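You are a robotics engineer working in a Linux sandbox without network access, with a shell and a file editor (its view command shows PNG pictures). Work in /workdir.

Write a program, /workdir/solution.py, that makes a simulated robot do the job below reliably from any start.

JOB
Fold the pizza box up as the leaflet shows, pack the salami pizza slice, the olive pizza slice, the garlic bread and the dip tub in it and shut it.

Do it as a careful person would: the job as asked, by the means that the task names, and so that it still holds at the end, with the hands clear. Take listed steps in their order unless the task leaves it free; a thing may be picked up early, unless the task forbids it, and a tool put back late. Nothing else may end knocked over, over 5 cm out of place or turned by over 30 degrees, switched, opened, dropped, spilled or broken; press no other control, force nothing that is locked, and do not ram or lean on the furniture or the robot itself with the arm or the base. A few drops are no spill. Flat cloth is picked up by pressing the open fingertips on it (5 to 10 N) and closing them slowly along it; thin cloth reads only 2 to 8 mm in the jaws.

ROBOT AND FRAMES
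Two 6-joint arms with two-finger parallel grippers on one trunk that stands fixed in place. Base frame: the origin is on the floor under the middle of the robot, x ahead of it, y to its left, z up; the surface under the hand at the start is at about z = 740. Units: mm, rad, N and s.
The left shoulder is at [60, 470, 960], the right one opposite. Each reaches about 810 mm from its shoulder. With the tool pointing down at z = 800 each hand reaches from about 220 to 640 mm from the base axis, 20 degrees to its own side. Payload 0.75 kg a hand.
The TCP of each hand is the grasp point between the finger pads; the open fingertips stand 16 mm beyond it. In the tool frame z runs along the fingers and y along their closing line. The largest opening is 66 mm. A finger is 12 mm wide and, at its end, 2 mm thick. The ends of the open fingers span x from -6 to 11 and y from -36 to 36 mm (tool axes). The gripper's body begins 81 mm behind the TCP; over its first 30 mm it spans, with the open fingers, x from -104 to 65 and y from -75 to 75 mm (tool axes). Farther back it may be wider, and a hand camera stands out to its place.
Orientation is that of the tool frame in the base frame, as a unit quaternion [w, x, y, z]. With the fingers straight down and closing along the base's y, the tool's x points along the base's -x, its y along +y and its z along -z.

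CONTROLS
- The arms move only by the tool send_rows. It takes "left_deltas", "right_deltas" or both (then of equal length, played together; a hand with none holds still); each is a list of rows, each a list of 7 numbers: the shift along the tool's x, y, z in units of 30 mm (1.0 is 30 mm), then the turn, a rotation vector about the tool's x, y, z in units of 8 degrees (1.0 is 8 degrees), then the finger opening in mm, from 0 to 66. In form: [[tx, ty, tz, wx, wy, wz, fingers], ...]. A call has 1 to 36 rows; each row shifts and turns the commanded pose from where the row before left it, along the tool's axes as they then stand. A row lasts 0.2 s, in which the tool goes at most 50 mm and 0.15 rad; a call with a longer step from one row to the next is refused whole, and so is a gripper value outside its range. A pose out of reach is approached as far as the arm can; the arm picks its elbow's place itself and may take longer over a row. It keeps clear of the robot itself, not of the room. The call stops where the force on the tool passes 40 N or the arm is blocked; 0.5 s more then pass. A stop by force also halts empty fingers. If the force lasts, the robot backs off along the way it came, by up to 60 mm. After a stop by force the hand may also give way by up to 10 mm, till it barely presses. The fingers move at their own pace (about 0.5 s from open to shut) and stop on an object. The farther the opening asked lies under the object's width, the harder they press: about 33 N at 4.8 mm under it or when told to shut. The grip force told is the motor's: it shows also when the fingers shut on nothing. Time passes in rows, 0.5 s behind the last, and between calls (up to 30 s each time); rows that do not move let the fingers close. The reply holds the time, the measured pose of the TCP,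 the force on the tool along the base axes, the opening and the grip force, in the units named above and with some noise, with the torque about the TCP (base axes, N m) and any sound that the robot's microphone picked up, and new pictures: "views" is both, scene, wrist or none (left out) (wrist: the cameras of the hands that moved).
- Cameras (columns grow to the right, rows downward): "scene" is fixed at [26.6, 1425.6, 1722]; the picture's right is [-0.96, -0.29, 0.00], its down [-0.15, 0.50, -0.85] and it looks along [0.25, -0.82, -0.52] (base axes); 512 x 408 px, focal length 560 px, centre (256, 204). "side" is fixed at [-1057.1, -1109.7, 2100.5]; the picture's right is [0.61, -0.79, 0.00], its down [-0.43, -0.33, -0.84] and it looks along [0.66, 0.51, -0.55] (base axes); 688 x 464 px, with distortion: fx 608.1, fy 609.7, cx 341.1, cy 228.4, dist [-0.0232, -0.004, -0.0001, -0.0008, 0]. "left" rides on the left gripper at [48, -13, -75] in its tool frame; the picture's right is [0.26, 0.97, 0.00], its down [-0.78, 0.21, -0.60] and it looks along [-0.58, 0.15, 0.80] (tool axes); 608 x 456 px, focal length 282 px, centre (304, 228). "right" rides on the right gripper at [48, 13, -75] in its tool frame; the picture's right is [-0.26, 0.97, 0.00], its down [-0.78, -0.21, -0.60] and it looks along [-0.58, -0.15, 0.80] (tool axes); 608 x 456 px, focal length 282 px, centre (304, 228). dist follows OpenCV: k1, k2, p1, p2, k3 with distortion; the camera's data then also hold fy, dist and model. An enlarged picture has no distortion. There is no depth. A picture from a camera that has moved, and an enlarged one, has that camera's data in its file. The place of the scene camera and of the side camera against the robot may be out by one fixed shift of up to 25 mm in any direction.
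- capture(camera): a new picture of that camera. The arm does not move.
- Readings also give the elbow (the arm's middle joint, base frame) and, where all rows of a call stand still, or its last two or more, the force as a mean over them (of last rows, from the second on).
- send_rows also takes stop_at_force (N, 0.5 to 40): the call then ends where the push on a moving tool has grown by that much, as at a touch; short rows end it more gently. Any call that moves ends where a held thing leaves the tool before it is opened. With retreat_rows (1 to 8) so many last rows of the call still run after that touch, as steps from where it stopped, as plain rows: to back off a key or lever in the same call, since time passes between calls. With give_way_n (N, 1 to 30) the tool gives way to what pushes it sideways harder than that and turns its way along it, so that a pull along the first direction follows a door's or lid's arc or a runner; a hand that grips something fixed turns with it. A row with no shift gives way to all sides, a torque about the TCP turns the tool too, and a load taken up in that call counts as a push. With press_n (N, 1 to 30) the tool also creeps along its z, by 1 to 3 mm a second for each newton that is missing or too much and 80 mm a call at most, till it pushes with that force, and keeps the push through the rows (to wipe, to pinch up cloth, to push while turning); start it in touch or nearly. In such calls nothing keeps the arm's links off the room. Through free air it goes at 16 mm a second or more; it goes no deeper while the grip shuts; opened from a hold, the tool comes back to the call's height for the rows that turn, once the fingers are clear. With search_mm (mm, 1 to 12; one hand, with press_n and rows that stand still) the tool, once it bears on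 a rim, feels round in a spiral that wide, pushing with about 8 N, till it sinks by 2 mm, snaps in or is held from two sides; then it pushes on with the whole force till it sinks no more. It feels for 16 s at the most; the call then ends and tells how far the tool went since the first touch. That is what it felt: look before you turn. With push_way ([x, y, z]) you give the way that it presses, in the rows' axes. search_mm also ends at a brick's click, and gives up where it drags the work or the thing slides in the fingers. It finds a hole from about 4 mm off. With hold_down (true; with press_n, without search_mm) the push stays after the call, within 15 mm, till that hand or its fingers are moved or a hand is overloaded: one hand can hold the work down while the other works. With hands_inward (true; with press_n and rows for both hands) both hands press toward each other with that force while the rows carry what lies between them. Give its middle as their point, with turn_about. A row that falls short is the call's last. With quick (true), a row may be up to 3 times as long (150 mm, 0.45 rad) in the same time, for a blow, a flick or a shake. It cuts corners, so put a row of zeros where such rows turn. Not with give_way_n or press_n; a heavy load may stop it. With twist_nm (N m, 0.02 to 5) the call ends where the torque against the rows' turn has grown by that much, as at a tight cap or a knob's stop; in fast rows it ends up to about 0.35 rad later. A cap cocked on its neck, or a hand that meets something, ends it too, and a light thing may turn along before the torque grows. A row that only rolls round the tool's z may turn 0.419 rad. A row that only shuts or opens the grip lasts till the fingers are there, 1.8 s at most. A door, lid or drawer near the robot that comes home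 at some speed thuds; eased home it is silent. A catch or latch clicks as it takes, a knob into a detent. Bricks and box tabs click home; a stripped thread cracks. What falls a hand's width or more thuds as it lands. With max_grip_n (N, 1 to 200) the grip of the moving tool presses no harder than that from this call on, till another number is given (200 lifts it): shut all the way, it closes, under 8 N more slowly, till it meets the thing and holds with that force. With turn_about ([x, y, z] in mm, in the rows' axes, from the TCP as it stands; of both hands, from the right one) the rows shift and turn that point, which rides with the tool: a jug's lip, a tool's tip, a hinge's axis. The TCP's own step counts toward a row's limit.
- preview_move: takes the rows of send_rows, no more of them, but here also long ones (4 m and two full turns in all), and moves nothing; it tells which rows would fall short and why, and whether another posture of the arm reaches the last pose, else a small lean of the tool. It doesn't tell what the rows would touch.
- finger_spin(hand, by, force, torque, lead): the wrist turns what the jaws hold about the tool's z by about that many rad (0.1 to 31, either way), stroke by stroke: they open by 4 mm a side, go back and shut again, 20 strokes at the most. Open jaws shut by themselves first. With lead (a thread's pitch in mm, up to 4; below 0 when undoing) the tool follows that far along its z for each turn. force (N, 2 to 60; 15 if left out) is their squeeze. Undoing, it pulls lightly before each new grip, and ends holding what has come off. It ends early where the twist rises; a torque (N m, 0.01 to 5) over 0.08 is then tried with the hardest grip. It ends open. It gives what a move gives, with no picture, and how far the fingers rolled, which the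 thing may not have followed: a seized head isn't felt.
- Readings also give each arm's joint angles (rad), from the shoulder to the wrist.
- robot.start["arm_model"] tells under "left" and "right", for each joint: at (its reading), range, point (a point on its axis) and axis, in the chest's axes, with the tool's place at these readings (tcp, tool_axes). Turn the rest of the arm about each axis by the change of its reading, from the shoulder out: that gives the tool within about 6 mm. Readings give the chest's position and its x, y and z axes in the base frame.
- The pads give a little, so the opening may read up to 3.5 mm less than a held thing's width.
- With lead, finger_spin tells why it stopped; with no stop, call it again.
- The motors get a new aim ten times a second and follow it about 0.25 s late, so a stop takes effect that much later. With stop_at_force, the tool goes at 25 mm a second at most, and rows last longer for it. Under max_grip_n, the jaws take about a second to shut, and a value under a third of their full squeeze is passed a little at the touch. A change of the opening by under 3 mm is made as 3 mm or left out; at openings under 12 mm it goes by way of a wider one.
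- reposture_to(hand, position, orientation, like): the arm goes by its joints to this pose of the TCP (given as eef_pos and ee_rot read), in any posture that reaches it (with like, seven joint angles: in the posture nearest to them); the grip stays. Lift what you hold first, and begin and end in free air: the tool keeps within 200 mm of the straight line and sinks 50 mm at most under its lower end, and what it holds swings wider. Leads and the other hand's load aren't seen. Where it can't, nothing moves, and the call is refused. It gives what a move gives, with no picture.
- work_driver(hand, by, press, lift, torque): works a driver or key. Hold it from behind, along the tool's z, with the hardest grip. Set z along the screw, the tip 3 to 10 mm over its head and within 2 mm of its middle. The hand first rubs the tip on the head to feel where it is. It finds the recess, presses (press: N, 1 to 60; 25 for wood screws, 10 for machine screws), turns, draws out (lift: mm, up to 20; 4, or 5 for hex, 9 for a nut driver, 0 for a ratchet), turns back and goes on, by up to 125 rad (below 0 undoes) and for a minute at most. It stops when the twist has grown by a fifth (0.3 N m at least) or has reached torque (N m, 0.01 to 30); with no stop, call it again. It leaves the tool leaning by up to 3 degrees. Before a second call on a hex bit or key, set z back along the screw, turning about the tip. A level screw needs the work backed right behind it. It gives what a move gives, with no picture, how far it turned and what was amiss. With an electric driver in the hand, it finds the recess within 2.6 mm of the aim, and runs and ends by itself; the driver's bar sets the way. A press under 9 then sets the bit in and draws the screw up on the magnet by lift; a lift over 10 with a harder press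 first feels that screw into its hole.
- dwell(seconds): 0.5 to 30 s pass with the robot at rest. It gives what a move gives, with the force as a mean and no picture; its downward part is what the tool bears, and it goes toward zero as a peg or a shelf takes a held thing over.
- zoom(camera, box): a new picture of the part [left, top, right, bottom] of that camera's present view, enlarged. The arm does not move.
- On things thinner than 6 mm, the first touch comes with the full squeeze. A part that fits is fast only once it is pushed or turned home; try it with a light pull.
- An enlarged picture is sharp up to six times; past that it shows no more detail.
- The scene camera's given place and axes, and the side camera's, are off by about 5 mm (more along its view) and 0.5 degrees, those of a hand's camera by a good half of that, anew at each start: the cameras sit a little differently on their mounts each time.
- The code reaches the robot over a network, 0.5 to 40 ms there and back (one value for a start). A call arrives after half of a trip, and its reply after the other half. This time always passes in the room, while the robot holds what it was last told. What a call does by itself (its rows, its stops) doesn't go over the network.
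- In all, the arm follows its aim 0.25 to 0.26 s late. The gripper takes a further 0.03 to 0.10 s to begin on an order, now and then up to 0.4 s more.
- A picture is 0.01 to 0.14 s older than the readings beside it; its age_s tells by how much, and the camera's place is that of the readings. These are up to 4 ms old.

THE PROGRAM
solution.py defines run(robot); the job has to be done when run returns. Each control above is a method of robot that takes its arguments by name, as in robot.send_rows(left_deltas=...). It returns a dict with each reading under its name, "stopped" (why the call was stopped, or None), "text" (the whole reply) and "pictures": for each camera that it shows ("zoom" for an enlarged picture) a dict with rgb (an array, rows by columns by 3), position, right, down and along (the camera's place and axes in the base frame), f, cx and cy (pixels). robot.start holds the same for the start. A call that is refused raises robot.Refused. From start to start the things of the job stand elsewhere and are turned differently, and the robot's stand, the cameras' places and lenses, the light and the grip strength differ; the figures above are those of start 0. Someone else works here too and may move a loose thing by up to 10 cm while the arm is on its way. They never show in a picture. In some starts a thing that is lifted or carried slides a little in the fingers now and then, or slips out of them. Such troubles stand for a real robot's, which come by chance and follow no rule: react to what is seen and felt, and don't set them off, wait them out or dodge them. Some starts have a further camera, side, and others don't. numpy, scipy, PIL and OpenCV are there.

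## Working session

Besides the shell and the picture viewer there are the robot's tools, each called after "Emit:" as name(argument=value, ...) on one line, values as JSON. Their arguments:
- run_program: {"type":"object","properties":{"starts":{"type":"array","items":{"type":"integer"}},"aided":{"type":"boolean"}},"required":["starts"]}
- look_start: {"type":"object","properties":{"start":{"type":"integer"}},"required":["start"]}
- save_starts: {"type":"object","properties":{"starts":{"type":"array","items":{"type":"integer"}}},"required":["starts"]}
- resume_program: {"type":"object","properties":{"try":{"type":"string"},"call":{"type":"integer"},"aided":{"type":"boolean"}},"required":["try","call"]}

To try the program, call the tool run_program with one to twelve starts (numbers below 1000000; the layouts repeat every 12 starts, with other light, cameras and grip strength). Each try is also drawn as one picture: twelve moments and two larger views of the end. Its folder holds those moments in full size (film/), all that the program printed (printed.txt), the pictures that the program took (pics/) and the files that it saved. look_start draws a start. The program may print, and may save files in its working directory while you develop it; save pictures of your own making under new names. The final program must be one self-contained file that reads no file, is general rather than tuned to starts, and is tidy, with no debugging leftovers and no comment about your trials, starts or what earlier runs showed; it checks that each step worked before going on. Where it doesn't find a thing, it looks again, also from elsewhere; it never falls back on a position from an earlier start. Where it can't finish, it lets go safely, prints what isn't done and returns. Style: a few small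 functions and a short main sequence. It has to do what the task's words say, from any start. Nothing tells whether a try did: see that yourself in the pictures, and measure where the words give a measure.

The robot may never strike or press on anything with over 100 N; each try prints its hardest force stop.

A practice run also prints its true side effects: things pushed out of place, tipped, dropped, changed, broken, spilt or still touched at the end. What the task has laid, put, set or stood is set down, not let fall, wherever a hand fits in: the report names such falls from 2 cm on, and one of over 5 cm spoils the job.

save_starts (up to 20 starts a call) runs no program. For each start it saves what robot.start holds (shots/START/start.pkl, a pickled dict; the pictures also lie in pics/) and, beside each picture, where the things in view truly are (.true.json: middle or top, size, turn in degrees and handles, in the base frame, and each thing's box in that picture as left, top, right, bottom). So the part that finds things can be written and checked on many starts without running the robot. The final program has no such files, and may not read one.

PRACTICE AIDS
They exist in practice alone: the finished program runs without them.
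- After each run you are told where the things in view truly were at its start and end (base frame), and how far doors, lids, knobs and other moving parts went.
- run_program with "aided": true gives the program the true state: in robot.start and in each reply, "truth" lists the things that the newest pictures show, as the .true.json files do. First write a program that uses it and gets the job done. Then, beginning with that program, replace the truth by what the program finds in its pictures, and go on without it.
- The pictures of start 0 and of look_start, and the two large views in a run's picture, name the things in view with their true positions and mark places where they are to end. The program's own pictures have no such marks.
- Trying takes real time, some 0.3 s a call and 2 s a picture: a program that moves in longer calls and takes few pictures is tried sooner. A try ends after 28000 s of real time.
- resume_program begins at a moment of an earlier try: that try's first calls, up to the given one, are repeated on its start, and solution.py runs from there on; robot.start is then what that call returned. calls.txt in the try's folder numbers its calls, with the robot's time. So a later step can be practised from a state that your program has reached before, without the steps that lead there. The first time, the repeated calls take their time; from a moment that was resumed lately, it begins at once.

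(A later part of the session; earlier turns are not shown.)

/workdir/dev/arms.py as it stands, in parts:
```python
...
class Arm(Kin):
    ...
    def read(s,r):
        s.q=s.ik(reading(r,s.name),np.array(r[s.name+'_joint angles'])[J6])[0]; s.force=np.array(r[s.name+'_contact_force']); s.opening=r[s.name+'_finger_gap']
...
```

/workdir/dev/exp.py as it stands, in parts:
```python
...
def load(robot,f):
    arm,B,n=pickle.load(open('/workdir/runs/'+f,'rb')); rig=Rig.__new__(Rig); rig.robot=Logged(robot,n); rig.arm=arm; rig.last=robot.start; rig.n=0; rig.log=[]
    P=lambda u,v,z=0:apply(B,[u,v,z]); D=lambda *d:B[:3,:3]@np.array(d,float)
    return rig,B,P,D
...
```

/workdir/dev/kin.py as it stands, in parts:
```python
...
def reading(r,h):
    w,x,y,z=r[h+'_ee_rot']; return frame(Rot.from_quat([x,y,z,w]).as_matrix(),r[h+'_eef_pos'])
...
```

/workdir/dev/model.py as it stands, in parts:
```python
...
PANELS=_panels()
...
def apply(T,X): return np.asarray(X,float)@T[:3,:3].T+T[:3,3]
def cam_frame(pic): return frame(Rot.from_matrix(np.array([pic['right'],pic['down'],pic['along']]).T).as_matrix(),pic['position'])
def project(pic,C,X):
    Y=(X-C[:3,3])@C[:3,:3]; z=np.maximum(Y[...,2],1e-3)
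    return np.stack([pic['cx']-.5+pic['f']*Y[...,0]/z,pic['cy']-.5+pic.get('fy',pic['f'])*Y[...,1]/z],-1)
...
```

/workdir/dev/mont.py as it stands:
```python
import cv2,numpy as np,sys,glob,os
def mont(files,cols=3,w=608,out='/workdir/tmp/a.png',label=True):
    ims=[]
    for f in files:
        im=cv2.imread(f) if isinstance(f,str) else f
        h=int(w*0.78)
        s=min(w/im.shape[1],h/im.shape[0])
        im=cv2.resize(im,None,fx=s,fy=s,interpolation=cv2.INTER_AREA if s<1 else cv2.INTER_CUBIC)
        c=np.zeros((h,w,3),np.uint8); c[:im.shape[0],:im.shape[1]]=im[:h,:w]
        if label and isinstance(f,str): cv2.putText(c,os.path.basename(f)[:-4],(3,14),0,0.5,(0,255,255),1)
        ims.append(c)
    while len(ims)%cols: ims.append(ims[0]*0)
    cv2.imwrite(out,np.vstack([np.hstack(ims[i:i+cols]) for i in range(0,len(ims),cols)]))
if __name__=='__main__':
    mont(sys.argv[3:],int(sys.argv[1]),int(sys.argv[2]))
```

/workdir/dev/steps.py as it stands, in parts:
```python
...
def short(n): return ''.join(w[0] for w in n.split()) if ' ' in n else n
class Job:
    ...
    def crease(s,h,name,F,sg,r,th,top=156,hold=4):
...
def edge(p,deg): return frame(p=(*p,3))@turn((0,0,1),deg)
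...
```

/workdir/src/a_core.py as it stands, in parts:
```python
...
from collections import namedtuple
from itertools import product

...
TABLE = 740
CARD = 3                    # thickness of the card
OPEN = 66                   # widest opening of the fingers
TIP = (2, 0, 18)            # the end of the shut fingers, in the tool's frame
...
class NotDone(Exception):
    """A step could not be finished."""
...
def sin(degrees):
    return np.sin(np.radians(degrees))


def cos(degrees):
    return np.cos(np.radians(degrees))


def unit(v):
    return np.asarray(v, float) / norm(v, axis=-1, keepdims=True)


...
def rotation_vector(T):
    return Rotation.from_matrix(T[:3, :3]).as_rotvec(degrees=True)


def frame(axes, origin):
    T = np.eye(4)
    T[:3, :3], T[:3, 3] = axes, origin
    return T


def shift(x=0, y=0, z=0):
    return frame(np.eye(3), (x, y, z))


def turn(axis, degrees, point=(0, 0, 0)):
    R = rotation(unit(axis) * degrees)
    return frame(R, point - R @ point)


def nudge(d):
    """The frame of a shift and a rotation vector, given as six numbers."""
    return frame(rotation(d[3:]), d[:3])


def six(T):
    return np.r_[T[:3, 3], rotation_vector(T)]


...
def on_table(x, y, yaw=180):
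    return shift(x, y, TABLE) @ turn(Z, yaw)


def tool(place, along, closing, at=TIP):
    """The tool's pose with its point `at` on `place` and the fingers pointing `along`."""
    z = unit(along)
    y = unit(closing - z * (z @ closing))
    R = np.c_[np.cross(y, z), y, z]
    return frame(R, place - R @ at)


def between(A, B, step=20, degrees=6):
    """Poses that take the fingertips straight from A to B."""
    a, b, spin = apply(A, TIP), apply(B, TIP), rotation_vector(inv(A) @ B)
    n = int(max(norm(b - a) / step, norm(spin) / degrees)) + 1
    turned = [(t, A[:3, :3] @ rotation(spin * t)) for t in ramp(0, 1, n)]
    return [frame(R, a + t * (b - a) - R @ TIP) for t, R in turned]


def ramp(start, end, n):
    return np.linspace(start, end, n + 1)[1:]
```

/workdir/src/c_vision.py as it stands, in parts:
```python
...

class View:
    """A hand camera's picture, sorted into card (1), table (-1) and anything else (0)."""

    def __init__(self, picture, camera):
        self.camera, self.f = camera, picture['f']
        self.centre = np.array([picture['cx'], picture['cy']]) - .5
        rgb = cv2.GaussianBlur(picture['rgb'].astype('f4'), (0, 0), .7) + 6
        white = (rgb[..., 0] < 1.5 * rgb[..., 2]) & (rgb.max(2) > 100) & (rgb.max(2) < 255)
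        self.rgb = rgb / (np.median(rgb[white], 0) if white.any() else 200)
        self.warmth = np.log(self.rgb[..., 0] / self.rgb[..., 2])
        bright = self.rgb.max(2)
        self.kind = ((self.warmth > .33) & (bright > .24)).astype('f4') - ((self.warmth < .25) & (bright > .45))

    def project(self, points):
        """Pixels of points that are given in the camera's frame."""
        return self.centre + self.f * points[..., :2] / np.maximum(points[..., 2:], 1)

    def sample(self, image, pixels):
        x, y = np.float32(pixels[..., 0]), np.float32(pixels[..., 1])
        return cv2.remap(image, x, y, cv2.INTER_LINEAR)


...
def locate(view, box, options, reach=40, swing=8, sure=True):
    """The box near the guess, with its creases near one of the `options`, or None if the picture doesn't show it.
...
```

View /workdir/tmp/a.png

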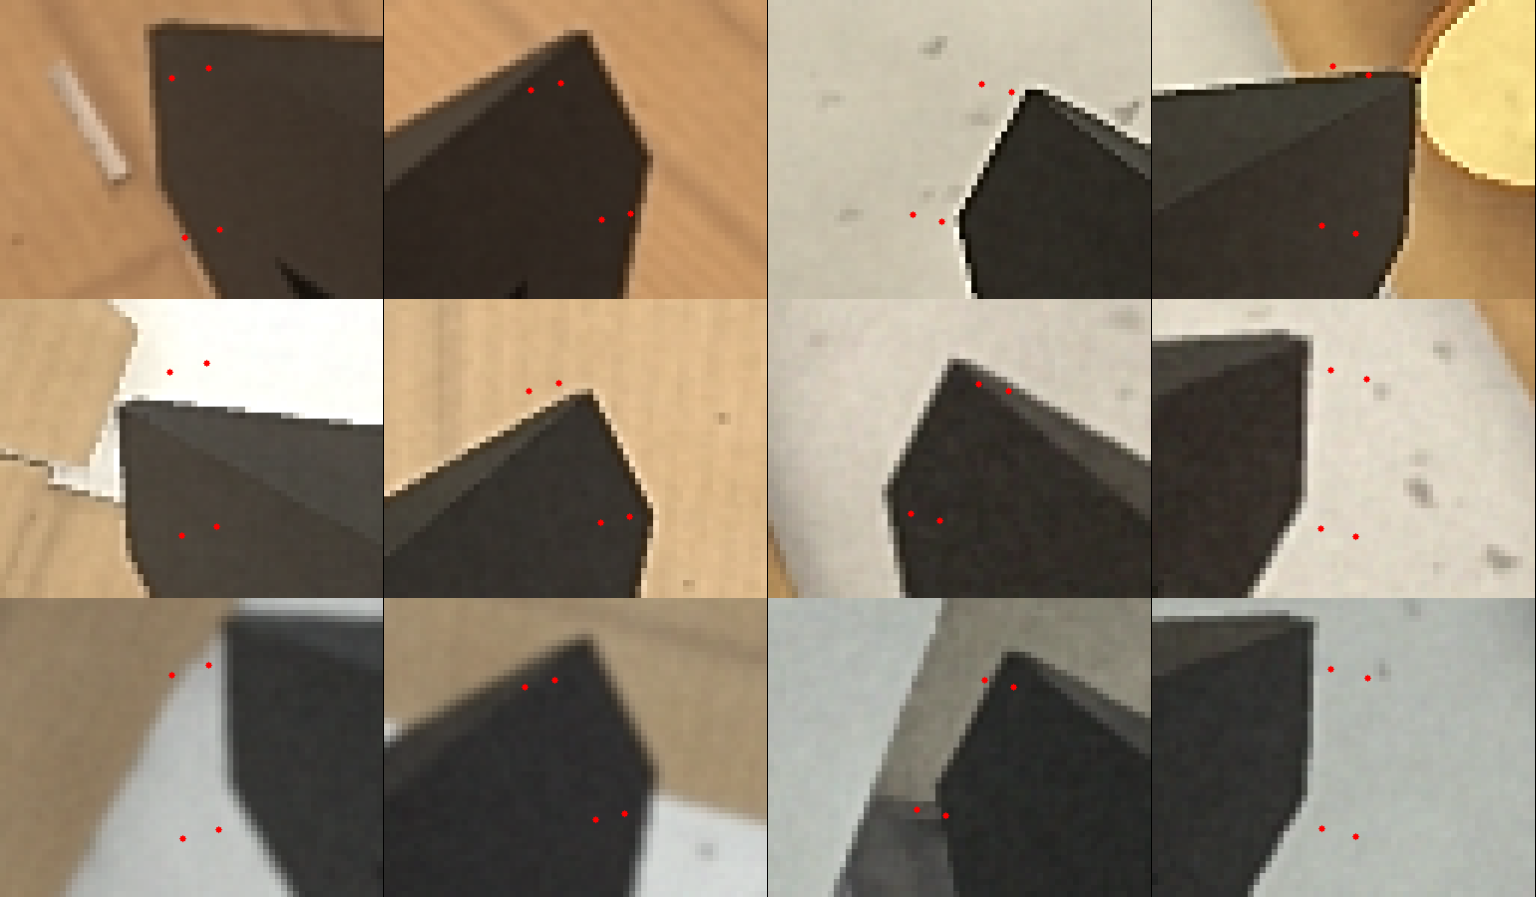

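```bash
cd /workdir; cat > tmp/t2.py <<'E'
import sys,pickle,time,glob; sys.path.insert(0,'dev')
exec(''.join(open(f'src/{n}.py').read() for n in ('a_core','b_model','c_vision')))
from model import cam_frame
from kin import reading
np.set_printoptions(precision=2,suppress=True,linewidth=170)
def corners(v):
    out=[]
    for s in (1,-1):
        p,q=v.project(apply(inv(v.camera),[(-3,33*s,16),(-4,32.3*s,17)]))
        g=p+np.stack(np.meshgrid(*[np.arange(-24,24,.25)]*2),-1)
        red=v.sample(v.rgb[...,0],g); lo,hi=np.percentile(red,(10,65))
        d=g[red<(lo+hi)/2]
        out.append(d[(d@(q-p)).argmax()])
    return np.array(out)
R={'left':[],'right':[]}
for f in sorted(glob.glob('shots/*/start.pkl'),key=lambda f:int(f.split('/')[1])):
    r=pickle.load(open(f,'rb'))
    for h in R:
        pic=r['pictures'][h]; M=inv(reading(r,h))@cam_frame(pic); v=View(pic,M); c=corners(v)
        rays=np.c_[(c-v.centre)/v.f,[1,1]]@M[:3,:3].T
        g=r[h+'_finger_gap']/2
        # camera position from two rays to (-3,+-g,16)
        P=np.array([(-3,g,16),(-3,-g,16)]); A=[np.eye(3)-np.outer(u,u) for u in unit(rays)]
        e=np.linalg.solve(sum(A),sum(a@p for a,p in zip(A,P)))
        R[h].append(np.r_[c.ravel(),e,M[:3,3],rotation_vector(M)])
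for h in R:
    a=np.array(R[h]); print(h); print(a[:12]); print('mean',a.mean(0)); print('sd',a.std(0))
E
python3 tmp/t2.py
```

```text
left
[[393.55 217.17 210.14 198.11  48.88 -14.7  -68.03  48.18 -13.64 -75.2  -31.12 -24.    72.4 ]
 [386.95 221.64 198.9  197.77  48.91 -11.6  -65.68  48.23 -13.14 -75.4  -31.05 -23.95  72.39]
 [358.44 239.3  233.53 192.06  72.42 -17.1  -97.15  48.8  -12.25 -74.94 -31.03 -24.01  72.51]
 [374.18 215.35 195.13 195.11  51.21  -8.75 -71.26  47.8  -13.2  -75.32 -31.   -23.9   72.51]
 [386.04 221.44 203.14 196.61  49.96 -12.29 -68.06  47.6  -13.05 -75.4  -31.01 -23.95  72.43]
 [379.45 212.19 187.51 196.51  47.69  -7.73 -65.41  48.8  -12.65 -75.39 -31.11 -24.13  72.57]
 [389.69 214.16 197.68 196.57  46.66 -11.54 -65.1   47.58 -12.74 -75.3  -31.12 -23.85  72.41]
 [385.07 217.14 221.49 196.91  54.62 -16.81 -77.96  47.9  -12.5  -75.12 -31.19 -23.91  72.33]
 [395.72 214.27 205.83 198.11  46.64 -13.93 -65.38  48.13 -13.34 -75.25 -31.18 -23.88  72.54]
 [369.97 227.12 185.84 195.88  52.25  -7.05 -67.69  48.73 -12.35 -75.54 -31.09 -23.84  72.45]
 [378.49 237.64 211.66 190.87  55.2  -13.9  -72.47  47.88 -13.29 -75.37 -31.11 -23.82  72.37]
 [384.36 215.51 232.58 199.1   58.78 -19.83 -85.3   48.75 -12.55 -75.14 -31.14 -24.    72.41]]
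mean [381.83 221.08 206.95 196.13  52.77 -12.93 -72.46  48.2  -12.89 -75.28 -31.1  -23.94  72.44]
sd [10.07  8.71 15.1   2.34  6.91  3.75  9.43  0.45  0.43  0.16  0.06  0.09  0.07]
right
[[405.63 197.2  223.92 208.21  49.01  11.05 -70.1   48.26  13.56 -74.01 -25.74 -33.34 100.83]
 [415.82 198.47 226.06 216.89  48.74   9.22 -65.61  47.72  13.31 -74.08 -25.65 -33.37 100.82]
 [421.64 184.21 224.19 216.49  45.03   8.04 -63.7   47.37  12.06 -73.9  -25.63 -33.43 100.91]
 [370.74 195.36 225.29 209.8   59.41  20.35 -90.74  49.01  13.61 -74.08 -25.58 -33.31 100.8 ]
 [407.22 202.8  219.78 209.12  47.69  11.59 -66.29  49.04  14.16 -73.75 -25.55 -33.41 100.68]
 [398.19 195.51 225.29 214.08  52.15  13.05 -73.61  47.12  12.85 -73.85 -25.78 -33.57 100.86]
 [416.77 201.95 212.7  210.57  43.93  10.61 -59.83  49.44  12.36 -74.03 -25.6  -33.43 100.78]
 [414.09 201.81 227.97 209.16  49.04   9.03 -67.24  49.27  12.66 -73.84 -25.73 -33.46 100.7 ]
 [415.29 198.25 224.35 211.86  47.43   9.27 -65.67  47.39  13.85 -74.02 -25.65 -33.26 101.03]
 [422.62 191.2  227.82 208.04  45.83   7.11 -65.55  46.92  12.11 -73.57 -25.62 -33.33 100.86]
 [401.26 201.25 225.7  220.01  52.95  12.33 -71.49  48.57  13.75 -74.05 -25.69 -33.2  100.74]
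 [414.56 196.01 226.52 214.38  48.85   9.23 -67.03  47.14  12.31 -73.97 -25.75 -33.45 100.72]]
mean [408.65 197.   224.13 212.38  49.17  10.91 -68.9   48.1   13.05 -73.93 -25.66 -33.38 100.81]
sd [13.55  5.05  4.01  3.76  3.97  3.3   7.43  0.89  0.71  0.15  0.07  0.1   0.09]
```

```bash
cd /workdir; python3 - <<'E'
s=open('tmp/t2.py').read()
s=s.replace("(-4,32.3*s,17)","(-4,32*s,16)").replace("(10,65)","(5,80)").replace("g[red<(lo+hi)/2]","g[red<.6*lo+.4*hi]").replace("-24,24","-22,22")
open('tmp/t2.py','w').write(s)
E
python3 tmp/t2.py
```

```text
left
[[397.8  236.17 210.89 196.36  49.47 -15.88 -63.57  48.18 -13.64 -75.2  -31.12 -24.    72.4 ]
 [389.95 236.14 199.65 196.27  49.38 -12.54 -62.45  48.23 -13.14 -75.4  -31.05 -23.95  72.39]
 [394.94 237.3  227.28 188.81  52.49 -18.98 -71.18  48.8  -12.25 -74.94 -31.03 -24.01  72.51]
 [377.93 235.6  194.13 195.86  52.    -9.85 -65.68  47.8  -13.2  -75.32 -31.   -23.9   72.51]
 [389.04 234.94 203.89 194.86  50.21 -13.18 -64.78  47.6  -13.05 -75.4  -31.01 -23.95  72.43]
 [383.95 236.19 189.51 192.26  48.74  -9.45 -61.12  48.8  -12.65 -75.39 -31.11 -24.13  72.57]
 [394.69 234.16 198.43 194.57  47.28 -12.92 -60.69  47.58 -12.74 -75.3  -31.12 -23.85  72.41]
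 [388.82 234.64 219.49 194.91  54.06 -17.13 -71.51  47.9  -12.5  -75.12 -31.19 -23.91  72.33]
 [400.47 235.52 212.83 196.36  48.8  -16.65 -63.19  48.13 -13.34 -75.25 -31.18 -23.88  72.54]
 [365.72 236.62 187.59 192.38  54.36  -6.93 -68.55  48.73 -12.35 -75.54 -31.09 -23.84  72.45]
 [379.99 235.64 231.66 185.12  58.42 -18.93 -81.84  47.88 -13.29 -75.37 -31.11 -23.82  72.37]
 [388.86 236.76 231.83 166.1   49.51 -18.12 -73.57  48.75 -12.55 -75.14 -31.14 -24.    72.41]]
mean [387.68 235.81 208.93 191.15  51.23 -14.21 -67.34  48.2  -12.89 -75.28 -31.1  -23.94  72.44]
sd [ 9.25  0.87 15.22  8.24  3.02  3.85  5.99  0.45  0.43  0.16  0.06  0.09  0.07]
right
[[406.63 197.95 217.92 237.96  50.56  12.76 -62.86  48.26  13.56 -74.01 -25.74 -33.34 100.83]
 [415.07 196.47 222.06 236.39  49.51  10.53 -61.53  47.72  13.31 -74.08 -25.65 -33.37 100.82]
 [421.14 182.71 220.19 235.49  45.31   9.22 -58.93  47.37  12.06 -73.9  -25.63 -33.43 100.91]
 [413.74 200.36 219.29 239.8   49.74  11.35 -60.25  49.01  13.61 -74.08 -25.58 -33.31 100.8 ]
 [406.72 201.05 213.28 240.12  49.48  13.58 -60.22  49.04  14.16 -73.75 -25.55 -33.41 100.68]
 [397.69 193.76 221.04 234.58  52.65  14.32 -68.17  47.12  12.85 -73.85 -25.78 -33.57 100.86]
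 [416.27 200.2  206.2  239.57  45.54  12.47 -54.71  49.44  12.36 -74.03 -25.6  -33.43 100.78]
 [413.09 199.81 222.22 238.91  50.92  11.09 -61.68  49.27  12.66 -73.84 -25.73 -33.46 100.7 ]
 [414.54 196.25 219.35 236.86  48.72  10.95 -60.74  47.39  13.85 -74.02 -25.65 -33.26 101.03]
 [420.87 187.45 222.32 235.29  46.89   9.07 -60.17  46.92  12.11 -73.57 -25.62 -33.33 100.86]
 [400.51 199.5  221.95 238.26  53.5   13.52 -67.02  48.57  13.75 -74.05 -25.69 -33.2  100.74]
 [413.81 194.01 222.77 234.38  49.74  10.53 -62.85  47.14  12.31 -73.97 -25.75 -33.45 100.72]]
mean [411.67 195.79 219.05 237.3   49.38  11.62 -61.59  48.1   13.05 -73.93 -25.66 -33.38 100.81]
sd [7.05 5.41 4.63 1.99 2.41 1.64 3.38 0.89 0.71 0.15 0.07 0.1  0.09]
```

```bash
cd /workdir; python3 - <<'E'
s=open('tmp/t2.py').read()
s=s.replace("p,q=v.project(apply(inv(v.camera),[(-3,33*s,16),(-4,32*s,16)]))","p,*q=v.project(apply(inv(v.camera),[(-3,33*s,16),(7,33*s,16),(-7,37*s,6)]))").replace("d@(q-p)","d@unit(p-q).sum(0)").replace("-22,22","-26,26")
open('tmp/t2.py','w').write(s)
E
python3 tmp/t2.py
```

```text
left
[[393.55 214.92 221.14 176.36  47.64 -16.42 -74.73  48.18 -13.64 -75.2  -31.12 -24.    72.4 ]
 [387.2  219.64 238.15 150.27  46.56 -18.38 -81.54  48.23 -13.14 -75.4  -31.05 -23.95  72.39]
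 [390.19 213.55 235.53 192.56  55.42 -20.59 -84.01  48.8  -12.25 -74.94 -31.03 -24.01  72.51]
 [374.68 213.85 204.63 176.11  49.99 -10.09 -76.91  47.8  -13.2  -75.32 -31.   -23.9   72.51]
 [386.29 219.69 238.14 164.11  51.13 -19.4  -84.92  47.6  -13.05 -75.4  -31.01 -23.95  72.43]
 [379.45 210.94 202.01 170.01  46.68  -9.69 -73.65  48.8  -12.65 -75.39 -31.11 -24.13  72.57]
 [389.69 211.16 211.18 171.07  45.29 -13.45 -72.98  47.58 -12.74 -75.3  -31.12 -23.85  72.41]
 [385.57 215.89 222.99 198.91  54.94 -17.29 -78.43  47.9  -12.5  -75.12 -31.19 -23.91  72.33]
 [395.72 212.52 224.33 174.11  46.78 -17.39 -75.54  48.13 -13.34 -75.25 -31.18 -23.88  72.54]
 [364.22 240.12 200.59 169.13  51.81  -8.27 -71.36  48.73 -12.35 -75.54 -31.09 -23.84  72.45]
 [377.74 239.64 230.16 176.12  55.83 -17.47 -78.99  47.88 -13.29 -75.37 -31.11 -23.82  72.37]
 [384.61 214.01 234.08 201.1   59.2  -20.32 -85.98  48.75 -12.55 -75.14 -31.14 -24.    72.41]]
mean [384.08 218.83 221.91 176.65  50.94 -15.73 -78.25  48.2  -12.89 -75.28 -31.1  -23.94  72.44]
sd [ 8.44  9.78 13.54 13.96  4.35  4.11  4.72  0.45  0.43  0.16  0.06  0.09  0.07]
right
[[390.63 167.7  223.67 206.71  47.73  13.43 -79.88  48.26  13.56 -74.01 -25.74 -33.34 100.83]
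 [402.82 174.47 225.81 215.39  47.61  11.03 -72.79  47.72  13.31 -74.08 -25.65 -33.37 100.82]
 [413.64 169.46 224.19 213.99  43.93   8.95 -67.72  47.37  12.06 -73.9  -25.63 -33.43 100.91]
 [370.24 195.11 225.04 207.8   59.05  20.41 -91.18  49.01  13.61 -74.08 -25.58 -33.31 100.8 ]
 [389.72 169.55 219.53 208.87  46.78  14.49 -77.22  49.04  14.16 -73.75 -25.55 -33.41 100.68]
 [388.69 175.76 225.04 212.08  50.9   14.55 -79.92  47.12  12.85 -73.85 -25.78 -33.57 100.86]
 [397.02 164.95 212.45 208.07  42.34  13.43 -70.71  49.44  12.36 -74.03 -25.6  -33.43 100.78]
 [395.84 168.56 227.72 207.16  48.14  11.83 -79.    49.27  12.66 -73.84 -25.73 -33.46 100.7 ]
 [400.79 170.75 224.1  210.86  46.33  11.33 -74.1   47.39  13.85 -74.02 -25.65 -33.26 101.03]
 [407.87 164.7  227.82 206.54  44.71   9.05 -73.81  46.92  12.11 -73.57 -25.62 -33.33 100.86]
 [391.51 181.75 225.45 218.76  51.89  13.85 -77.53  48.57  13.75 -74.05 -25.69 -33.2  100.74]
 [403.81 176.01 226.27 213.63  48.03  10.77 -73.11  47.14  12.31 -73.97 -25.75 -33.45 100.72]]
mean [396.05 173.23 223.93 210.82  48.12  12.76 -76.41  48.1   13.05 -73.93 -25.66 -33.38 100.81]
sd [10.76  8.14  4.03  3.79  4.18  2.96  5.74  0.89  0.71  0.15  0.07  0.1   0.09]
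```

```bash
cd /workdir; cat > tmp/t3.py <<'E'
exec(open('tmp/t2.py').read().split("R={")[0])
r=pickle.load(open('shots/0/start.pkl','rb')); h='right'
pic=r['pictures'][h]; M=inv(reading(r,h))@cam_frame(pic); v=View(pic,M)
print(v.project(apply(inv(M),[(-3,33,16),(7,33,16),(-3,-33,16),(7,-33,16)])), corners(v))
im=pic['rgb'][...,::-1].copy()
for c in corners(v): cv2.circle(im,tuple(map(int,c)),3,(0,0,255),1)
cv2.imwrite('tmp/a.png',im)
E
python3 tmp/t3.py
```

```text
[[394.38 176.2 ]
 [392.24 149.51]
 [220.67 216.21]
 [209.02 194.36]] [[390.63 167.7 ]
 [223.67 206.71]]
```

View /workdir/tmp/a.png

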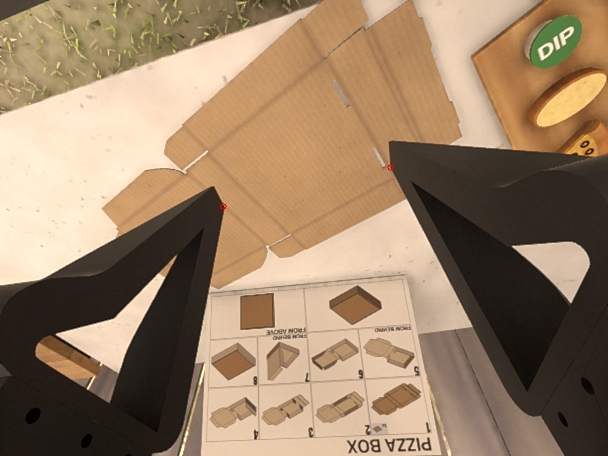

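```bash
cd /workdir; sed -i 's/\[(-3,33\*s,16),(7,33\*s,16),(-7,37\*s,6)\]/[(7,33*s,16),(-3,33*s,16),(10,37*s,6)]/; s/(-3,g,16),(-3,-g,16)/(7,g,16),(7,-g,16)/' tmp/t2.py; python3 tmp/t2.py
```

```text
left
[[405.06 193.91 223.82 149.07  47.7  -16.37 -74.8   48.18 -13.64 -75.2  -31.12 -24.    72.4 ]
 [398.63 198.88 240.28 145.76  51.83 -19.81 -84.43  48.23 -13.14 -75.4  -31.05 -23.95  72.39]
 [401.73 192.55 234.93 123.59  44.68 -17.13 -79.52  48.8  -12.25 -74.94 -31.03 -24.01  72.51]
 [384.63 194.73 209.98 121.47  45.05  -9.74 -76.12  47.8  -13.2  -75.32 -31.   -23.9   72.51]
 [397.02 199.78 240.26 126.91  47.47 -18.23 -81.78  47.6  -13.05 -75.4  -31.01 -23.95  72.43]
 [390.98 189.23 203.19 142.87  46.77  -9.71 -73.31  48.8  -12.65 -75.39 -31.11 -24.13  72.57]
 [401.13 189.73 213.22 142.28  45.4  -13.36 -72.99  47.58 -12.74 -75.3  -31.12 -23.85  72.41]
 [396.75 195.5  209.25 149.42  47.66 -12.48 -71.82  47.9  -12.5  -75.12 -31.19 -23.91  72.33]
 [406.37 192.96 240.14 122.04  43.89 -19.1  -79.1   48.13 -13.34 -75.25 -31.18 -23.88  72.54]
 [396.93 188.45 202.04 139.98  44.35 -10.45 -70.62  48.73 -12.35 -75.54 -31.09 -23.84  72.45]
 [403.46 191.08 238.06 121.25  43.94 -18.28 -80.38  47.88 -13.29 -75.37 -31.11 -23.82  72.37]
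 [395.68 193.06 234.3  144.64  51.31 -17.88 -85.1   48.75 -12.55 -75.14 -31.14 -24.    72.41]]
mean [398.2  193.32 224.12 135.77  46.67 -15.21 -77.5   48.2  -12.89 -75.28 -31.1  -23.94  72.44]
sd [ 5.85  3.4  14.88 11.12  2.58  3.66  4.71  0.45  0.43  0.16  0.06  0.09  0.07]
right
[[388.74 142.01 213.02 186.61  47.95  13.36 -79.57  48.26  13.56 -74.01 -25.74 -33.34 100.83]
 [401.23 147.58 214.4  194.4   47.83  11.07 -72.55  47.72  13.31 -74.08 -25.65 -33.37 100.82]
 [402.48 128.06 211.84 190.84  43.29  10.45 -71.07  47.37  12.06 -73.9  -25.63 -33.43 100.91]
 [395.13 143.18 214.04 186.89  47.12  11.95 -76.79  49.01  13.61 -74.08 -25.58 -33.31 100.8 ]
 [387.09 142.61 208.72 187.95  47.02  14.51 -77.46  49.04  14.16 -73.75 -25.55 -33.41 100.68]
 [386.41 150.8  214.79 192.66  51.17  14.51 -79.87  47.12  12.85 -73.85 -25.78 -33.57 100.86]
 [395.16 136.01 200.14 185.92  42.63  13.39 -70.52  49.44  12.36 -74.03 -25.6  -33.43 100.78]
 [394.97 142.06 217.57 186.94  48.23  11.55 -78.53  49.27  12.66 -73.84 -25.73 -33.46 100.7 ]
 [398.99 143.33 213.02 189.86  46.61  11.3  -74.05  47.39  13.85 -74.02 -25.65 -33.26 101.03]
 [406.21 136.88 216.39 184.99  45.     9.16 -73.68  46.92  12.11 -73.57 -25.62 -33.33 100.86]
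 [389.38 156.95 214.87 199.22  52.11  13.87 -77.35  48.57  13.75 -74.05 -25.69 -33.2  100.74]
 [401.43 147.06 214.9  192.65  47.99  10.91 -73.27  47.14  12.31 -73.97 -25.75 -33.45 100.72]]
mean [395.6  143.04 212.81 189.91  47.25  12.17 -75.39  48.1   13.05 -73.93 -25.66 -33.38 100.81]
sd [6.33 7.1  4.38 4.04 2.64 1.65 3.12 0.89 0.71 0.15 0.07 0.1  0.09]
```

```bash
cd /workdir
cat > src/d_arm.py <<'E'
# ---------------------------------------------------------------- the arms

JOINTS = [0, 1, 3, 4, 5, 6]
SLACK = np.radians([.17, .95, .48, .14, .3, .23])       # by how much friction holds each joint back


class Arm:
    """One arm and its camera.  It takes and tells poses in the box's frame."""

    def __init__(self, robot, name, box):
        model, chest = robot.start['arm_model'][name], np.array(robot.start['chest position'])
        self.robot, self.name, self.box = robot, name, box
        self.zero, self.limits = np.array(model['at'])[JOINTS], np.array(model['range'])[JOINTS].T
        self.pivots, self.axes = np.array(model['point'])[JOINTS] + chest, unit(model['axis'][:2] + model['axis'][3:])
        self.home = frame(Rotation.from_matrix(np.transpose(model['tool_axes'])).as_matrix(), model['tcp'] + chest)
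        self.errors = np.zeros(18)      # of the joints' readings, the arm's base and the camera's mount
        self.gap, self.clicks = OPEN, 0
        self.read(robot.start)
        self.mount = inv(self.reading) @ camera_frame(robot.start['pictures'][name])
        self.start_afresh()

    def read(self, reply):
        w, x, y, z = reply[self.name + '_ee_rot']
        self.reading = frame(Rotation.from_quat([x, y, z, w]).as_matrix(), reply[self.name + '_eef_pos'])
        self.joints = self.solve(self.reading, np.array(reply[self.name + '_joint angles'])[JOINTS])[0]
        self.opening = reply[self.name + '_finger_gap']
        self.clicks += reply['text'].count('click')
        return reply

    def start_afresh(self):
        self.aimed, self.sent, self.lag, self.target = self.joints, self.joints, np.zeros(6), self.pose(self.joints)

    def chain(self, joints):
        """The tool's pose at these joint readings, and how it moves with each of them."""
        T, pivots, axes = np.eye(4), [], []
        turns = Rotation.from_rotvec(self.axes * (joints - self.zero)[:, None]).as_matrix()
        for R, pivot, axis in zip(turns, self.pivots, self.axes):
            pivots.append(apply(T, pivot))
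            axes.append(T[:3, :3] @ axis)
            T = T @ frame(R, pivot - R @ pivot)
        T = T @ self.home
        return T, np.c_[np.cross(axes, T[:3, 3] - pivots), 200 * np.array(axes)].T

    def solve(self, T, joints):
        """The joint readings for a tool pose, found from a guess, and how far they fall short."""
        for _ in range(40):
            now, J = self.chain(joints)
            miss = np.r_[T[:3, 3] - now[:3, 3], 200 * np.radians(rotation_vector(T @ inv(now)))]
            if norm(miss) < .02:
                break
            step = np.linalg.solve(J.T @ J + 4 * np.eye(6), J.T @ miss)
            joints = np.clip(joints + step * min(1, .4 / abs(step).max()), *self.limits)
        return joints, norm(miss)

    def base(self):
        return shift(*self.pivots[1]) @ nudge(self.errors[6:12]) @ shift(*-self.pivots[1])

    def pose(self, joints):
        """Where the tool truly is, in the robot's frame."""
        return self.base() @ self.chain(joints + np.radians(self.errors[:6]))[0]

    def camera(self, joints):
        return self.pose(joints) @ nudge(self.errors[12:]) @ self.mount

    def reach(self, pose, guess):
        offsets = np.radians(self.errors[:6])
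        joints, miss = self.solve(inv(self.base()) @ self.box.pose @ pose, guess + offsets)
        return joints - offsets, miss

    def posture(self, pose):
        """The joints for a pose, elbow up and wrist down, and how far they fall short."""
        x, y, _ = apply(self.box.pose @ pose, TIP) - self.pivots[1]
        found = [self.reach(pose, np.array([np.arctan2(y, x), .3, 1.4, 0, 1.3, roll])) for roll in (0, -2, 2)]
        return min(found, key=lambda f: f[1] + .1 * abs(f[0][3]) + .01 * abs(f[0][5]))

    @property
    def aim(self):
        return inv(self.box.pose) @ self.target

    @property
    def at(self):
        return inv(self.box.pose) @ self.pose(self.joints)

    def rows(self, path, pressing):
        """Rows for send_rows; each joint is sent ahead by its slack, on the side that it is moving to."""
        rows, last = [], self.chain(self.sent)[0]
        for pose, self.gap in path:
            joints = self.reach(pose, self.aimed)[0]
            if not pressing:
                self.lag = np.clip(self.lag + (joints - self.aimed) / np.radians(.12), -1, 1)
            self.aimed, self.sent, self.target = joints, joints + SLACK * self.lag, self.box.pose @ pose
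            for step in between(last, self.chain(self.sent)[0], 44, 8):
                rows.append([*(six(inv(last) @ step) / np.repeat([30, 8], 3)).tolist(), float(self.gap)])
                last = step
        return rows

    def follow(self, path, **options):
        """Plays a list of (pose, opening) and tells whether the arm got through it."""
        rows = self.rows(path, 'press_n' in options)
        for k in range(0, len(rows), 36):
            reply = self.read(self.robot.send_rows(**{self.name + '_deltas': rows[k:k + 36]}, **options))
            if reply['stopped'] or 'out of reach' in reply['text']:
                self.start_afresh()
                return False
        return True

    def press(self, path, force, way=-Z, **options):
        return self.follow(path, press_n=force, push_way=(unit(way) @ self.aim[:3, :3]).tolist(), **options)

    def grip(self, gap, force=200):
        return self.follow([(self.aim, gap)] * 2, max_grip_n=force)

    def glide(self, poses, gap):
        """Follows poses through free air, where the readings tell what the motors were last sent."""
        before = self.joints
        if not self.follow([(pose, self.gap if gap is None else gap) for pose in poses]):
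            return False
        moved = (abs(self.lag) > .99) & (abs(self.joints - before) > np.radians(.3))
        self.aimed, self.sent = self.joints, np.where(moved, self.joints + SLACK * self.lag, self.sent)
        self.lag = np.clip((self.sent - self.joints) / SLACK, -1, 1)
        return True

    def move(self, pose, gap=None, within=8):
        """Goes straight to a pose, and tells whether the fingertips came that near to it."""
        for _ in range(3):
            self.glide(between(self.aim, pose), gap)
            if norm(apply(self.at, TIP) - apply(pose, TIP)) < within:
                return True
        return False

    def rise(self, height=90, gap=None):
        self.move(shift(z=max(height - apply(self.aim, TIP)[2], 0)) @ self.aim, gap)

    def travel(self, pose, gap=None):
        """Goes to a pose, the fingertips on a straight line and the wrist turning as its joints allow."""
        goal, end = self.posture(pose)[0], apply(pose, TIP)
        for _ in range(3):
            start, path = apply(self.aim, TIP), []
            for t in ramp(0, 1, int(max(norm(end - start) / 30, norm(goal - self.aimed) / .12)) + 1):
                R = (inv(self.box.pose) @ self.pose(self.aimed + t * (goal - self.aimed)))[:3, :3]
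                path.append(frame(R, start + t * (end - start) - R @ TIP))
            if self.glide(path, gap):
                return

    def wait(self, seconds):
        self.read(self.robot.dwell(seconds=seconds))

    def look(self):
        picture = self.read(self.robot.capture(camera=self.name))['pictures'][self.name]
        return View(picture, self.camera(self.joints))
E
sed -i "s/unit(model\['axis'\]\[:2\] + model\['axis'\]\[3:\])/unit(np.array(model['axis'])[JOINTS])/" src/d_arm.py
python3 - <<'E'
s=open('/workdir/src/c_vision.py').read()
s=s.replace('''class View:''','''def camera_frame(picture):
    axes = np.c_[picture['right'], picture['down'], picture['along']]
    return frame(Rotation.from_matrix(axes).as_matrix(), picture['position'])


class View:''')
open('/workdir/src/c_vision.py','w').write(s)
E
cat > src/e_look.py <<'E'
# ---------------------------------------------------------------- knowing where the box and the hands are

ERROR_SPREAD = np.array([1, .4, .4, 2, 2, 3, 4, 4, 3, .2, .2, .2, .4, .4, .4, .3, .3, .3])
ANY_ANGLE = (0, 15, 30, 45, 60, 75, 90, 105)


def camera_place(view, mount):
    """Where the camera sits on the hand, from the sharp corners of the two open fingertips in its picture."""
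    rays, corners = [], [(7, OPEN / 2, 16), (7, -OPEN / 2, 16)]
    for corner in corners:
        edges = corner + np.array([(0, 0, 0), (-10, 0, 0), (3, 4 * np.sign(corner[1]), -10)])
        tip, *beside = view.project(apply(inv(mount), edges))
        window = tip + np.stack(np.meshgrid(*[np.arange(-28, 28, .25)] * 2), -1)
        red = view.sample(view.rgb[..., 0], window)
        finger = window[red < np.percentile(red, (5, 80)) @ (.55, .45)]
        pixel = finger[(finger @ unit(tip - beside).sum(0)).argmax()]
        rays.append(mount[:3, :3] @ unit([*(pixel - view.centre), view.f]))
    across = [np.eye(3) - np.outer(ray, ray) for ray in rays]
    return np.linalg.solve(sum(across), sum(A @ corner for A, corner in zip(across, corners)))


def calibrate(arm, sightings):
    """Finds the errors of the arm's readings, and the box's place, that best explain several sightings of it."""
    data, guess = [], arm.box.pose
    for joints, view, fit in sightings:
        seen = inv(view.camera) @ fit.box
        wobble = np.array([six(inv(seen) @ nudge(d) @ seen) for d in np.diag([.4, .4, .4, .1, .1, .1])])
        data.append((joints, seen, np.linalg.cholesky(inv(inv(fit.weight + np.eye(6) / 100) + wobble.T @ wobble))))

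    def misfit(x):
        arm.errors, arm.box.pose = x[:18] * ERROR_SPREAD, guess @ shift(*x[18:20]) @ turn(Z, x[20])
        return np.concatenate([x[:18]] + [six(inv(arm.camera(q) @ seen) @ arm.box.pose) @ W for q, seen, W in data])

    misfit(least_squares(misfit, np.r_[arm.errors / ERROR_SPREAD, 0, 0, 0], loss='soft_l1', f_scale=3).x)
    arm.target = arm.pose(arm.aimed)


def laid_flat(pose):
    return on_table(*pose[:2, 3], np.degrees(np.arctan2(pose[1, 0], pose[0, 0])))


def survey(arm, poses, enough, reach=80, swing=10):
    """Looks at the flat blank from these poses in the robot's frame until `enough` of them have shown it."""
    sightings, places = [], []
    for pose in poses:
        arm.travel(inv(arm.box.pose) @ pose, OPEN)
        view = arm.look()
        fit = locate(view, arm.box.pose, [arm.box.angles], reach, swing, sure=False)
        if fit:
            places.append(camera_place(view, arm.mount))
            sightings.append((arm.joints, view, fit))
            arm.box.pose, arm.mount[:3, 3] = laid_flat(fit.box), np.median(places, 0)
            calibrate(arm, sightings)
        if len(sightings) == enough:
            return
    if len(sightings) < enough / 2:
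        raise NotDone('the blank was not found')


def sight(arm, options, reach=40, swing=8):
    """Looks for the box near where it was, notes its pose and the creases that were in doubt, and tells if it could."""
    box = arm.box
    fit = locate(arm.look(), box.pose, [box.angles | option for option in options], reach, swing)
    if fit:
        box.pose = fit.box @ turn(Z, 0)
        box.angles |= {crease: fit.angles[crease] for crease in options[0]}
    return fit is not None


def hover(arm, pose, gap=OPEN, options=({},)):
    """Takes the hand to a pose over the box and makes sure of the box from there, if need be from higher up."""
    for height in (200, 260, 160):
        arm.travel(pose, gap)
        if sight(arm, options):
            if norm(apply(arm.aim, TIP) - apply(pose, TIP)) < 30:
                return
            continue
        arm.rise(height, OPEN)
        arm.travel(shift(30) @ tool((*apply(pose, TIP)[:2] / 2, height), -Z, -Y))
        sight(arm, options, 130, 30)
    raise NotDone('the box was lost from sight')
E
cat > src/f_fold.py <<'E'
# ---------------------------------------------------------------- handling the card

Flap = namedtuple('Flap', 'crease edge width way')


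def flap(crease, x, y, outward, width, way):
    """A flap, worked at the point (x, y) of its crease, with the tool's y pointing out (1) or in (-1)."""
    return Flap(crease, shift(x, y, CARD) @ turn(Z, outward), width, way)


FAR_SIDE = flap('far side', -96.5, 0, 180, 48.3, -1)
NEAR_SIDE = flap('near side', 96.5, 0, 0, 48.3, 1)
WALL_TOP = flap('wall top', 0, -149.6, -90, 54.4, 1)
NEAR_WING = flap('near wing', 91.7, 225, 0, 40.7, 1)
FAR_WING = flap('far wing', -91.7, 250, 180, 40.7, -1)
LID_FLAP = flap('lid flap', 0, 343, 90, 40.5, -1)


def leaning(flap, x, z, tilt, gap=0):
    """The tool's pose with its inner fingertip at (x, z) from the crease, the fingers pointing out by `tilt`."""
    along = (sin(tilt), 0, -cos(tilt))
    return flap.edge @ tool((x, 0, z), along, flap.way * X, at=TIP - flap.way * gap / 2 * Y)


def drag(arm, point, x, y):
    """Drags the flat blank under two fingertips till this point of it lies at (x, y)."""
    for _ in range(5):
        way = (np.array([x, y, TABLE]) - apply(arm.box.pose, point)) @ arm.box.pose[:3, :3] * (1, 1, 0)
        if norm(way) < 25:
            return
        start = tool((0, 60 if apply(arm.box.pose, Y)[1] > -200 else 0, CARD), -Z, X)
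        hover(arm, shift(z=130) @ start)
        arm.move(shift(z=12) @ start, 40)
        arm.press([(start, 40)] * 4, 5)
        arm.press([(pose, 40) for pose in between(start, shift(*way * 1.15) @ start, 8)], 5)
        arm.box.pose = arm.box.pose @ shift(*way * .8)
        arm.rise()
        hover(arm, shift(z=130) @ start)


def carry(arm, x, y, side=1):
    """Slides the box to (x, y) by its near (1) or far (-1) side, and turns it square to the robot."""
    goal, hold = on_table(x, y), tool((99 * side, 20, 28), -Z, X)
    for _ in range(3):
        hover(arm, shift(-25 * side, 0, 80) @ hold)
        off = six(inv(goal) @ arm.box.pose)
        if norm(off[:2]) < 12 and abs(off[5]) < 3:
            return
        arm.move(shift(z=35) @ hold, 40)
        arm.move(hold, within=2)
        arm.grip(0, 20)
        if arm.opening > .8:
            arm.follow([(pose, 0) for pose in between(hold, inv(arm.box.pose) @ goal @ hold, 12, 3)])
            arm.box.pose = laid_flat(arm.pose(arm.joints) @ inv(hold))
        arm.grip(40)
        arm.rise()
    raise NotDone('the box could not be slid into place')


def level(arm, pose, tilt):
    """Rocks the pressing hand till one fingertip bears on the card and the other on the table; gives that tilt."""
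    def outer_height():
        arm.press([(pose(tilt), OPEN)] * 2, 15)
        return apply(arm.at, TIP + np.sign(tilt_way) * OPEN / 2 * Y)[2]

    tilt_way = (pose(1)[:3, 2] - pose(0)[:3, 2]) @ pose(0)[:3, 1]
    heights = [outer_height()]
    while tilt < 3 and heights[-1] < min(heights) + .4:
        tilt += .7
        heights.append(outer_height())
    while tilt > -8 and heights[-1] > min(heights) + .25:
        tilt -= .6
        heights.append(outer_height())
    return tilt


def wedge(arm, flap):
    """Raises a low flap: one fingertip pins the card behind the crease while the other lifts the flap's edge."""
    angle = arm.box.angles[flap.crease]
    flat, behind = angle < 8, OPEN - flap.width * cos(angle)
    tilt, x = (-6, -behind - 2) if flat else (0, -behind + 2)

    def pose(x, z, tilt):
        return leaning(flap, x, z + max(0, -OPEN * sin(tilt) - CARD), tilt, OPEN)

    def least_gap(tilt):
        """The opening that keeps the inner fingertip out of the crease."""
        lift = max(0, flap.width * sin(angle) - 6) + 6 * sin(max(tilt, 0))
        return np.sqrt(flap.width ** 2 - lift ** 2) + 6 * cos(tilt)

    arm.move(pose(5 - behind, 55, tilt), OPEN)
    arm.move(pose(5 - behind, 7, tilt), within=1.5)
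    arm.follow([(pose(5 - behind, z, tilt), OPEN) for z in (5, 3, 1.5)]
               + [(pose(u, 1, tilt), OPEN) for u in ramp(5 - behind, x, 3)])
    bears = all(arm.press([(pose(x, 1, tilt), OPEN)] * 2, force) for force in (4, 8, 12, 15))
    if bears and flat:
        tilt = level(arm, lambda t: pose(x, 1, t), tilt)
    if bears and arm.press([(pose(x, 1, tilt), least_gap(0))] * 3, 15, max_grip_n=9):
        tilts = np.r_[ramp(tilt, 10, 8), ramp(10, 22 if flat else 30, 8)]
        gaps = [max(least_gap(t), flat * (arm.opening - 3 - (k + 1) // 3 * 3)) for k, t in enumerate(tilts)]
        path = [(pose(x - min(10, 2 * k + 2), 1, t), gaps[k]) for k, t in enumerate(tilts)]
        way = flap.edge[:3, :3] @ (-.2, 0, -1)
        if all(arm.press(part, 15, way, max_grip_n=14 if flat else 9) for part in (path[:8], path[8:])):
            arm.wait(3)
    tilt = np.degrees(np.arcsin(arm.aim[:3, 2] @ flap.edge[:3, 0]))
    arm.follow([(pose(-behind - 12, 12, tilt), OPEN)] * 2, max_grip_n=200)
    arm.move(pose(-behind, 75, tilt / 2))


def overbend(arm, flap, most):
    """Pinches a steep flap near its edge and bends it far past upright, so that it springs back to upright."""
    angle = arm.box.angles[flap.crease]
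    low = max(7, flap.width * sin(angle) - 15)
    x = (flap.width * cos(angle) + low * cos(angle) / sin(angle)) / 2
    radius = flap.width * (1 - sin(angle)) + low
    lean = np.degrees(np.arctan((99 + radius) / 75)) - 4

    def pose(bend, radius=radius):
        return leaning(flap, x + radius * cos(bend), radius * sin(bend) - CARD / 2, min(bend - 90, lean))

    arm.move(pose(90, 70), 56)
    arm.move(pose(90, low), within=2)
    arm.follow([(pose(90, z), 0) for z in (low, low, *ramp(low, radius, 5))], max_grip_n=15)
    if arm.opening > .8:
        if arm.follow([(pose(bend), 0) for bend in (90, *ramp(90, most, 17))], max_grip_n=200):
            arm.wait(4)
        reached = 90 + np.degrees(np.arcsin(arm.aim[:3, 2] @ flap.edge[:3, 0]))
        arm.follow([(pose(bend), 0) for bend in ramp(reached, 90, 12)])
    arm.grip(36)
    arm.rise()


def fold(arm, flap, goal, place=None, most=156):
    """Works on a flap till it rests at `goal` degrees or more, sliding the box back to `place` as it wanders."""
    options, overbent = [{flap.crease: angle} for angle in ANY_ANGLE], 0
    for _ in range(12):
        hover(arm, leaning(flap, -25, 100, 0), options=options)
        angle = arm.box.angles[flap.crease]
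        if angle >= goal - 2 * overbent:
            return
        if place and norm((on_table(*place) @ flap.edge - arm.box.pose @ flap.edge)[:2, 3]) > 30:
            carry(arm, *place, side=-1 if flap is NEAR_SIDE else 1)
            hover(arm, leaning(flap, -25, 100, 0))
        if angle < 50:
            wedge(arm, flap)
        else:
            overbend(arm, flap, most)
            overbent += 1
    raise NotDone(f'the {flap.crease} does not stay up')
E
cat > src/h_steps.py <<'E'
# ---------------------------------------------------------------- the job

def viewpoint(x, y, height, heading, lean=(0, 0)):
    """A pose over the table, in the robot's frame, with the camera looking toward `heading`."""
    return tool((x, y, TABLE + height), (*lean, -1), np.array([-sin(heading), cos(heading), 0]))


def park(arm):
    arm.rise()
    arm.travel(inv(arm.box.pose) @ viewpoint(370, 330 if arm.name == 'left' else -440, 260, 0))


def lay_out(left, right):
    survey(right, [viewpoint(290, y, 310, 0) for y in (-190, -60, -330)], 1, 260, 60)
    far_side = FAR_SIDE.edge[:3, 3]
    drag(right, far_side, min(apply(right.box.pose, far_side)[0], 450), -180)
    right.rise(150)
    survey(right, [viewpoint(*view) for view in (
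        (300, -130, 190, 0), (400, -110, 130, 80), (340, -380, 130, -90), (430, -230, 150, 10, (-.3, 0)),
        (360, -150, 120, -70, (0, .5)), (330, -300, 150, 60, (.3, -.3)))], 6)
    park(right)
    survey(left, [viewpoint(*view) for view in (
        (330, 30, 220, -60), (340, 40, 130, -100), (370, 20, 130, -10, (0, -.6)), (320, 0, 120, -90, (.3, -.7)),
        (300, 20, 150, 10))], 5)
    park(left)


def fold_sides(left, right):
    fold(right, FAR_SIDE, 85)
    carry(right, 375, -175, side=-1)
    fold(right, NEAR_SIDE, 85, (375, -175))


STEPS = [('laying the blank out', lay_out), ('folding the sides up', fold_sides)]


def run(robot):
    box = SimpleNamespace(pose=on_table(400, -130), angles=dict.fromkeys(PANELS, 0.))
    left, right = Arm(robot, 'left', box), Arm(robot, 'right', box)
    for k, (_, step) in enumerate(STEPS):
        try:
            step(left, right)
        except NotDone as reason:
            print(f'Stopped because {reason}. Not done:', ', '.join(name for name, _ in STEPS[k:]))
            return
E
sed -i 's/^from itertools import product/from itertools import product\nfrom types import SimpleNamespace/' src/a_core.py
cat > dev/build.py <<'E'
import glob
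def build():
    s='\n\n'.join(open(f).read().strip('\n')+'\n' for f in sorted(glob.glob('/workdir/src/*.py')))
    open('/workdir/final.py','w').write(s); return s
if __name__=='__main__': print(len(build().split('\n')),'lines')
E
cat dev/an2.py | sed -n 1,25p; cat runs/065_start11/calls.txt | tail -5; ls runs/065_start11
```

```text
import sys; sys.path.insert(0,'dev')
import pickle,time
from model import *
from mont import mont
from scipy.ndimage import map_coordinates
np.set_printoptions(precision=1,suppress=True,linewidth=170)
PTS,DIRS=flat_outline()
def cardness(rgb):
    f=cv2.GaussianBlur(rgb.astype('f4'),(0,0),.7)+4
    return np.log(f[...,0]/f[...,2]), f.max(2)
def fit(pic,C0,B,sched=(50,40,30,20,14,10,6,4,3,3)):
    c,v=cardness(pic['rgb']); H,W=c.shape
    blue=cv2.GaussianBlur(pic['rgb'][...,2].astype('f4'),(0,0),.7)
    C=C0.copy()
    N=np.c_[DIRS[:,1],-DIRS[:,0],0*DIRS[:,0]]@B[:3,:3].T
    for L in sched:
        X=apply(B,np.c_[PTS,np.full(len(PTS),3.)]); X[((C[:3,3]-X)*N).sum(1)>0,2]-=3
        D=np.c_[DIRS,0*DIRS[:,0]]@B[:3,:3].T
        x=project(pic,C,X); d=project(pic,C,X+D)-x; d/=np.linalg.norm(d,axis=1)[:,None]+1e-9; n=np.c_[-d[:,1],d[:,0]]
        n*=np.sign(((project(pic,C,X+N)-x)*n).sum(1))[:,None]
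        t=np.arange(-L-3,L+3.1,1.)
        S=(x[:,None]+n[:,None]*t[:,None]).astype('f4')
        get=lambda im:cv2.remap(im,S[...,0],S[...,1],cv2.INTER_LINEAR,borderValue=np.nan)
        pc,pv,pb=get(c),get(v),get(blue)
        g=(pb[:,4:-2]-pb[:,2:-4])/(pb[:,6:]+10)
841 1919.6 s dwell
842 1921.0 s send_rows
843 1926.5 s dwell
844 1926.5 s capture
845 1926.5 s zoom
a.pkl
b.pkl
calls.txt
film
film.png
pics
printed.txt
solution.py
```

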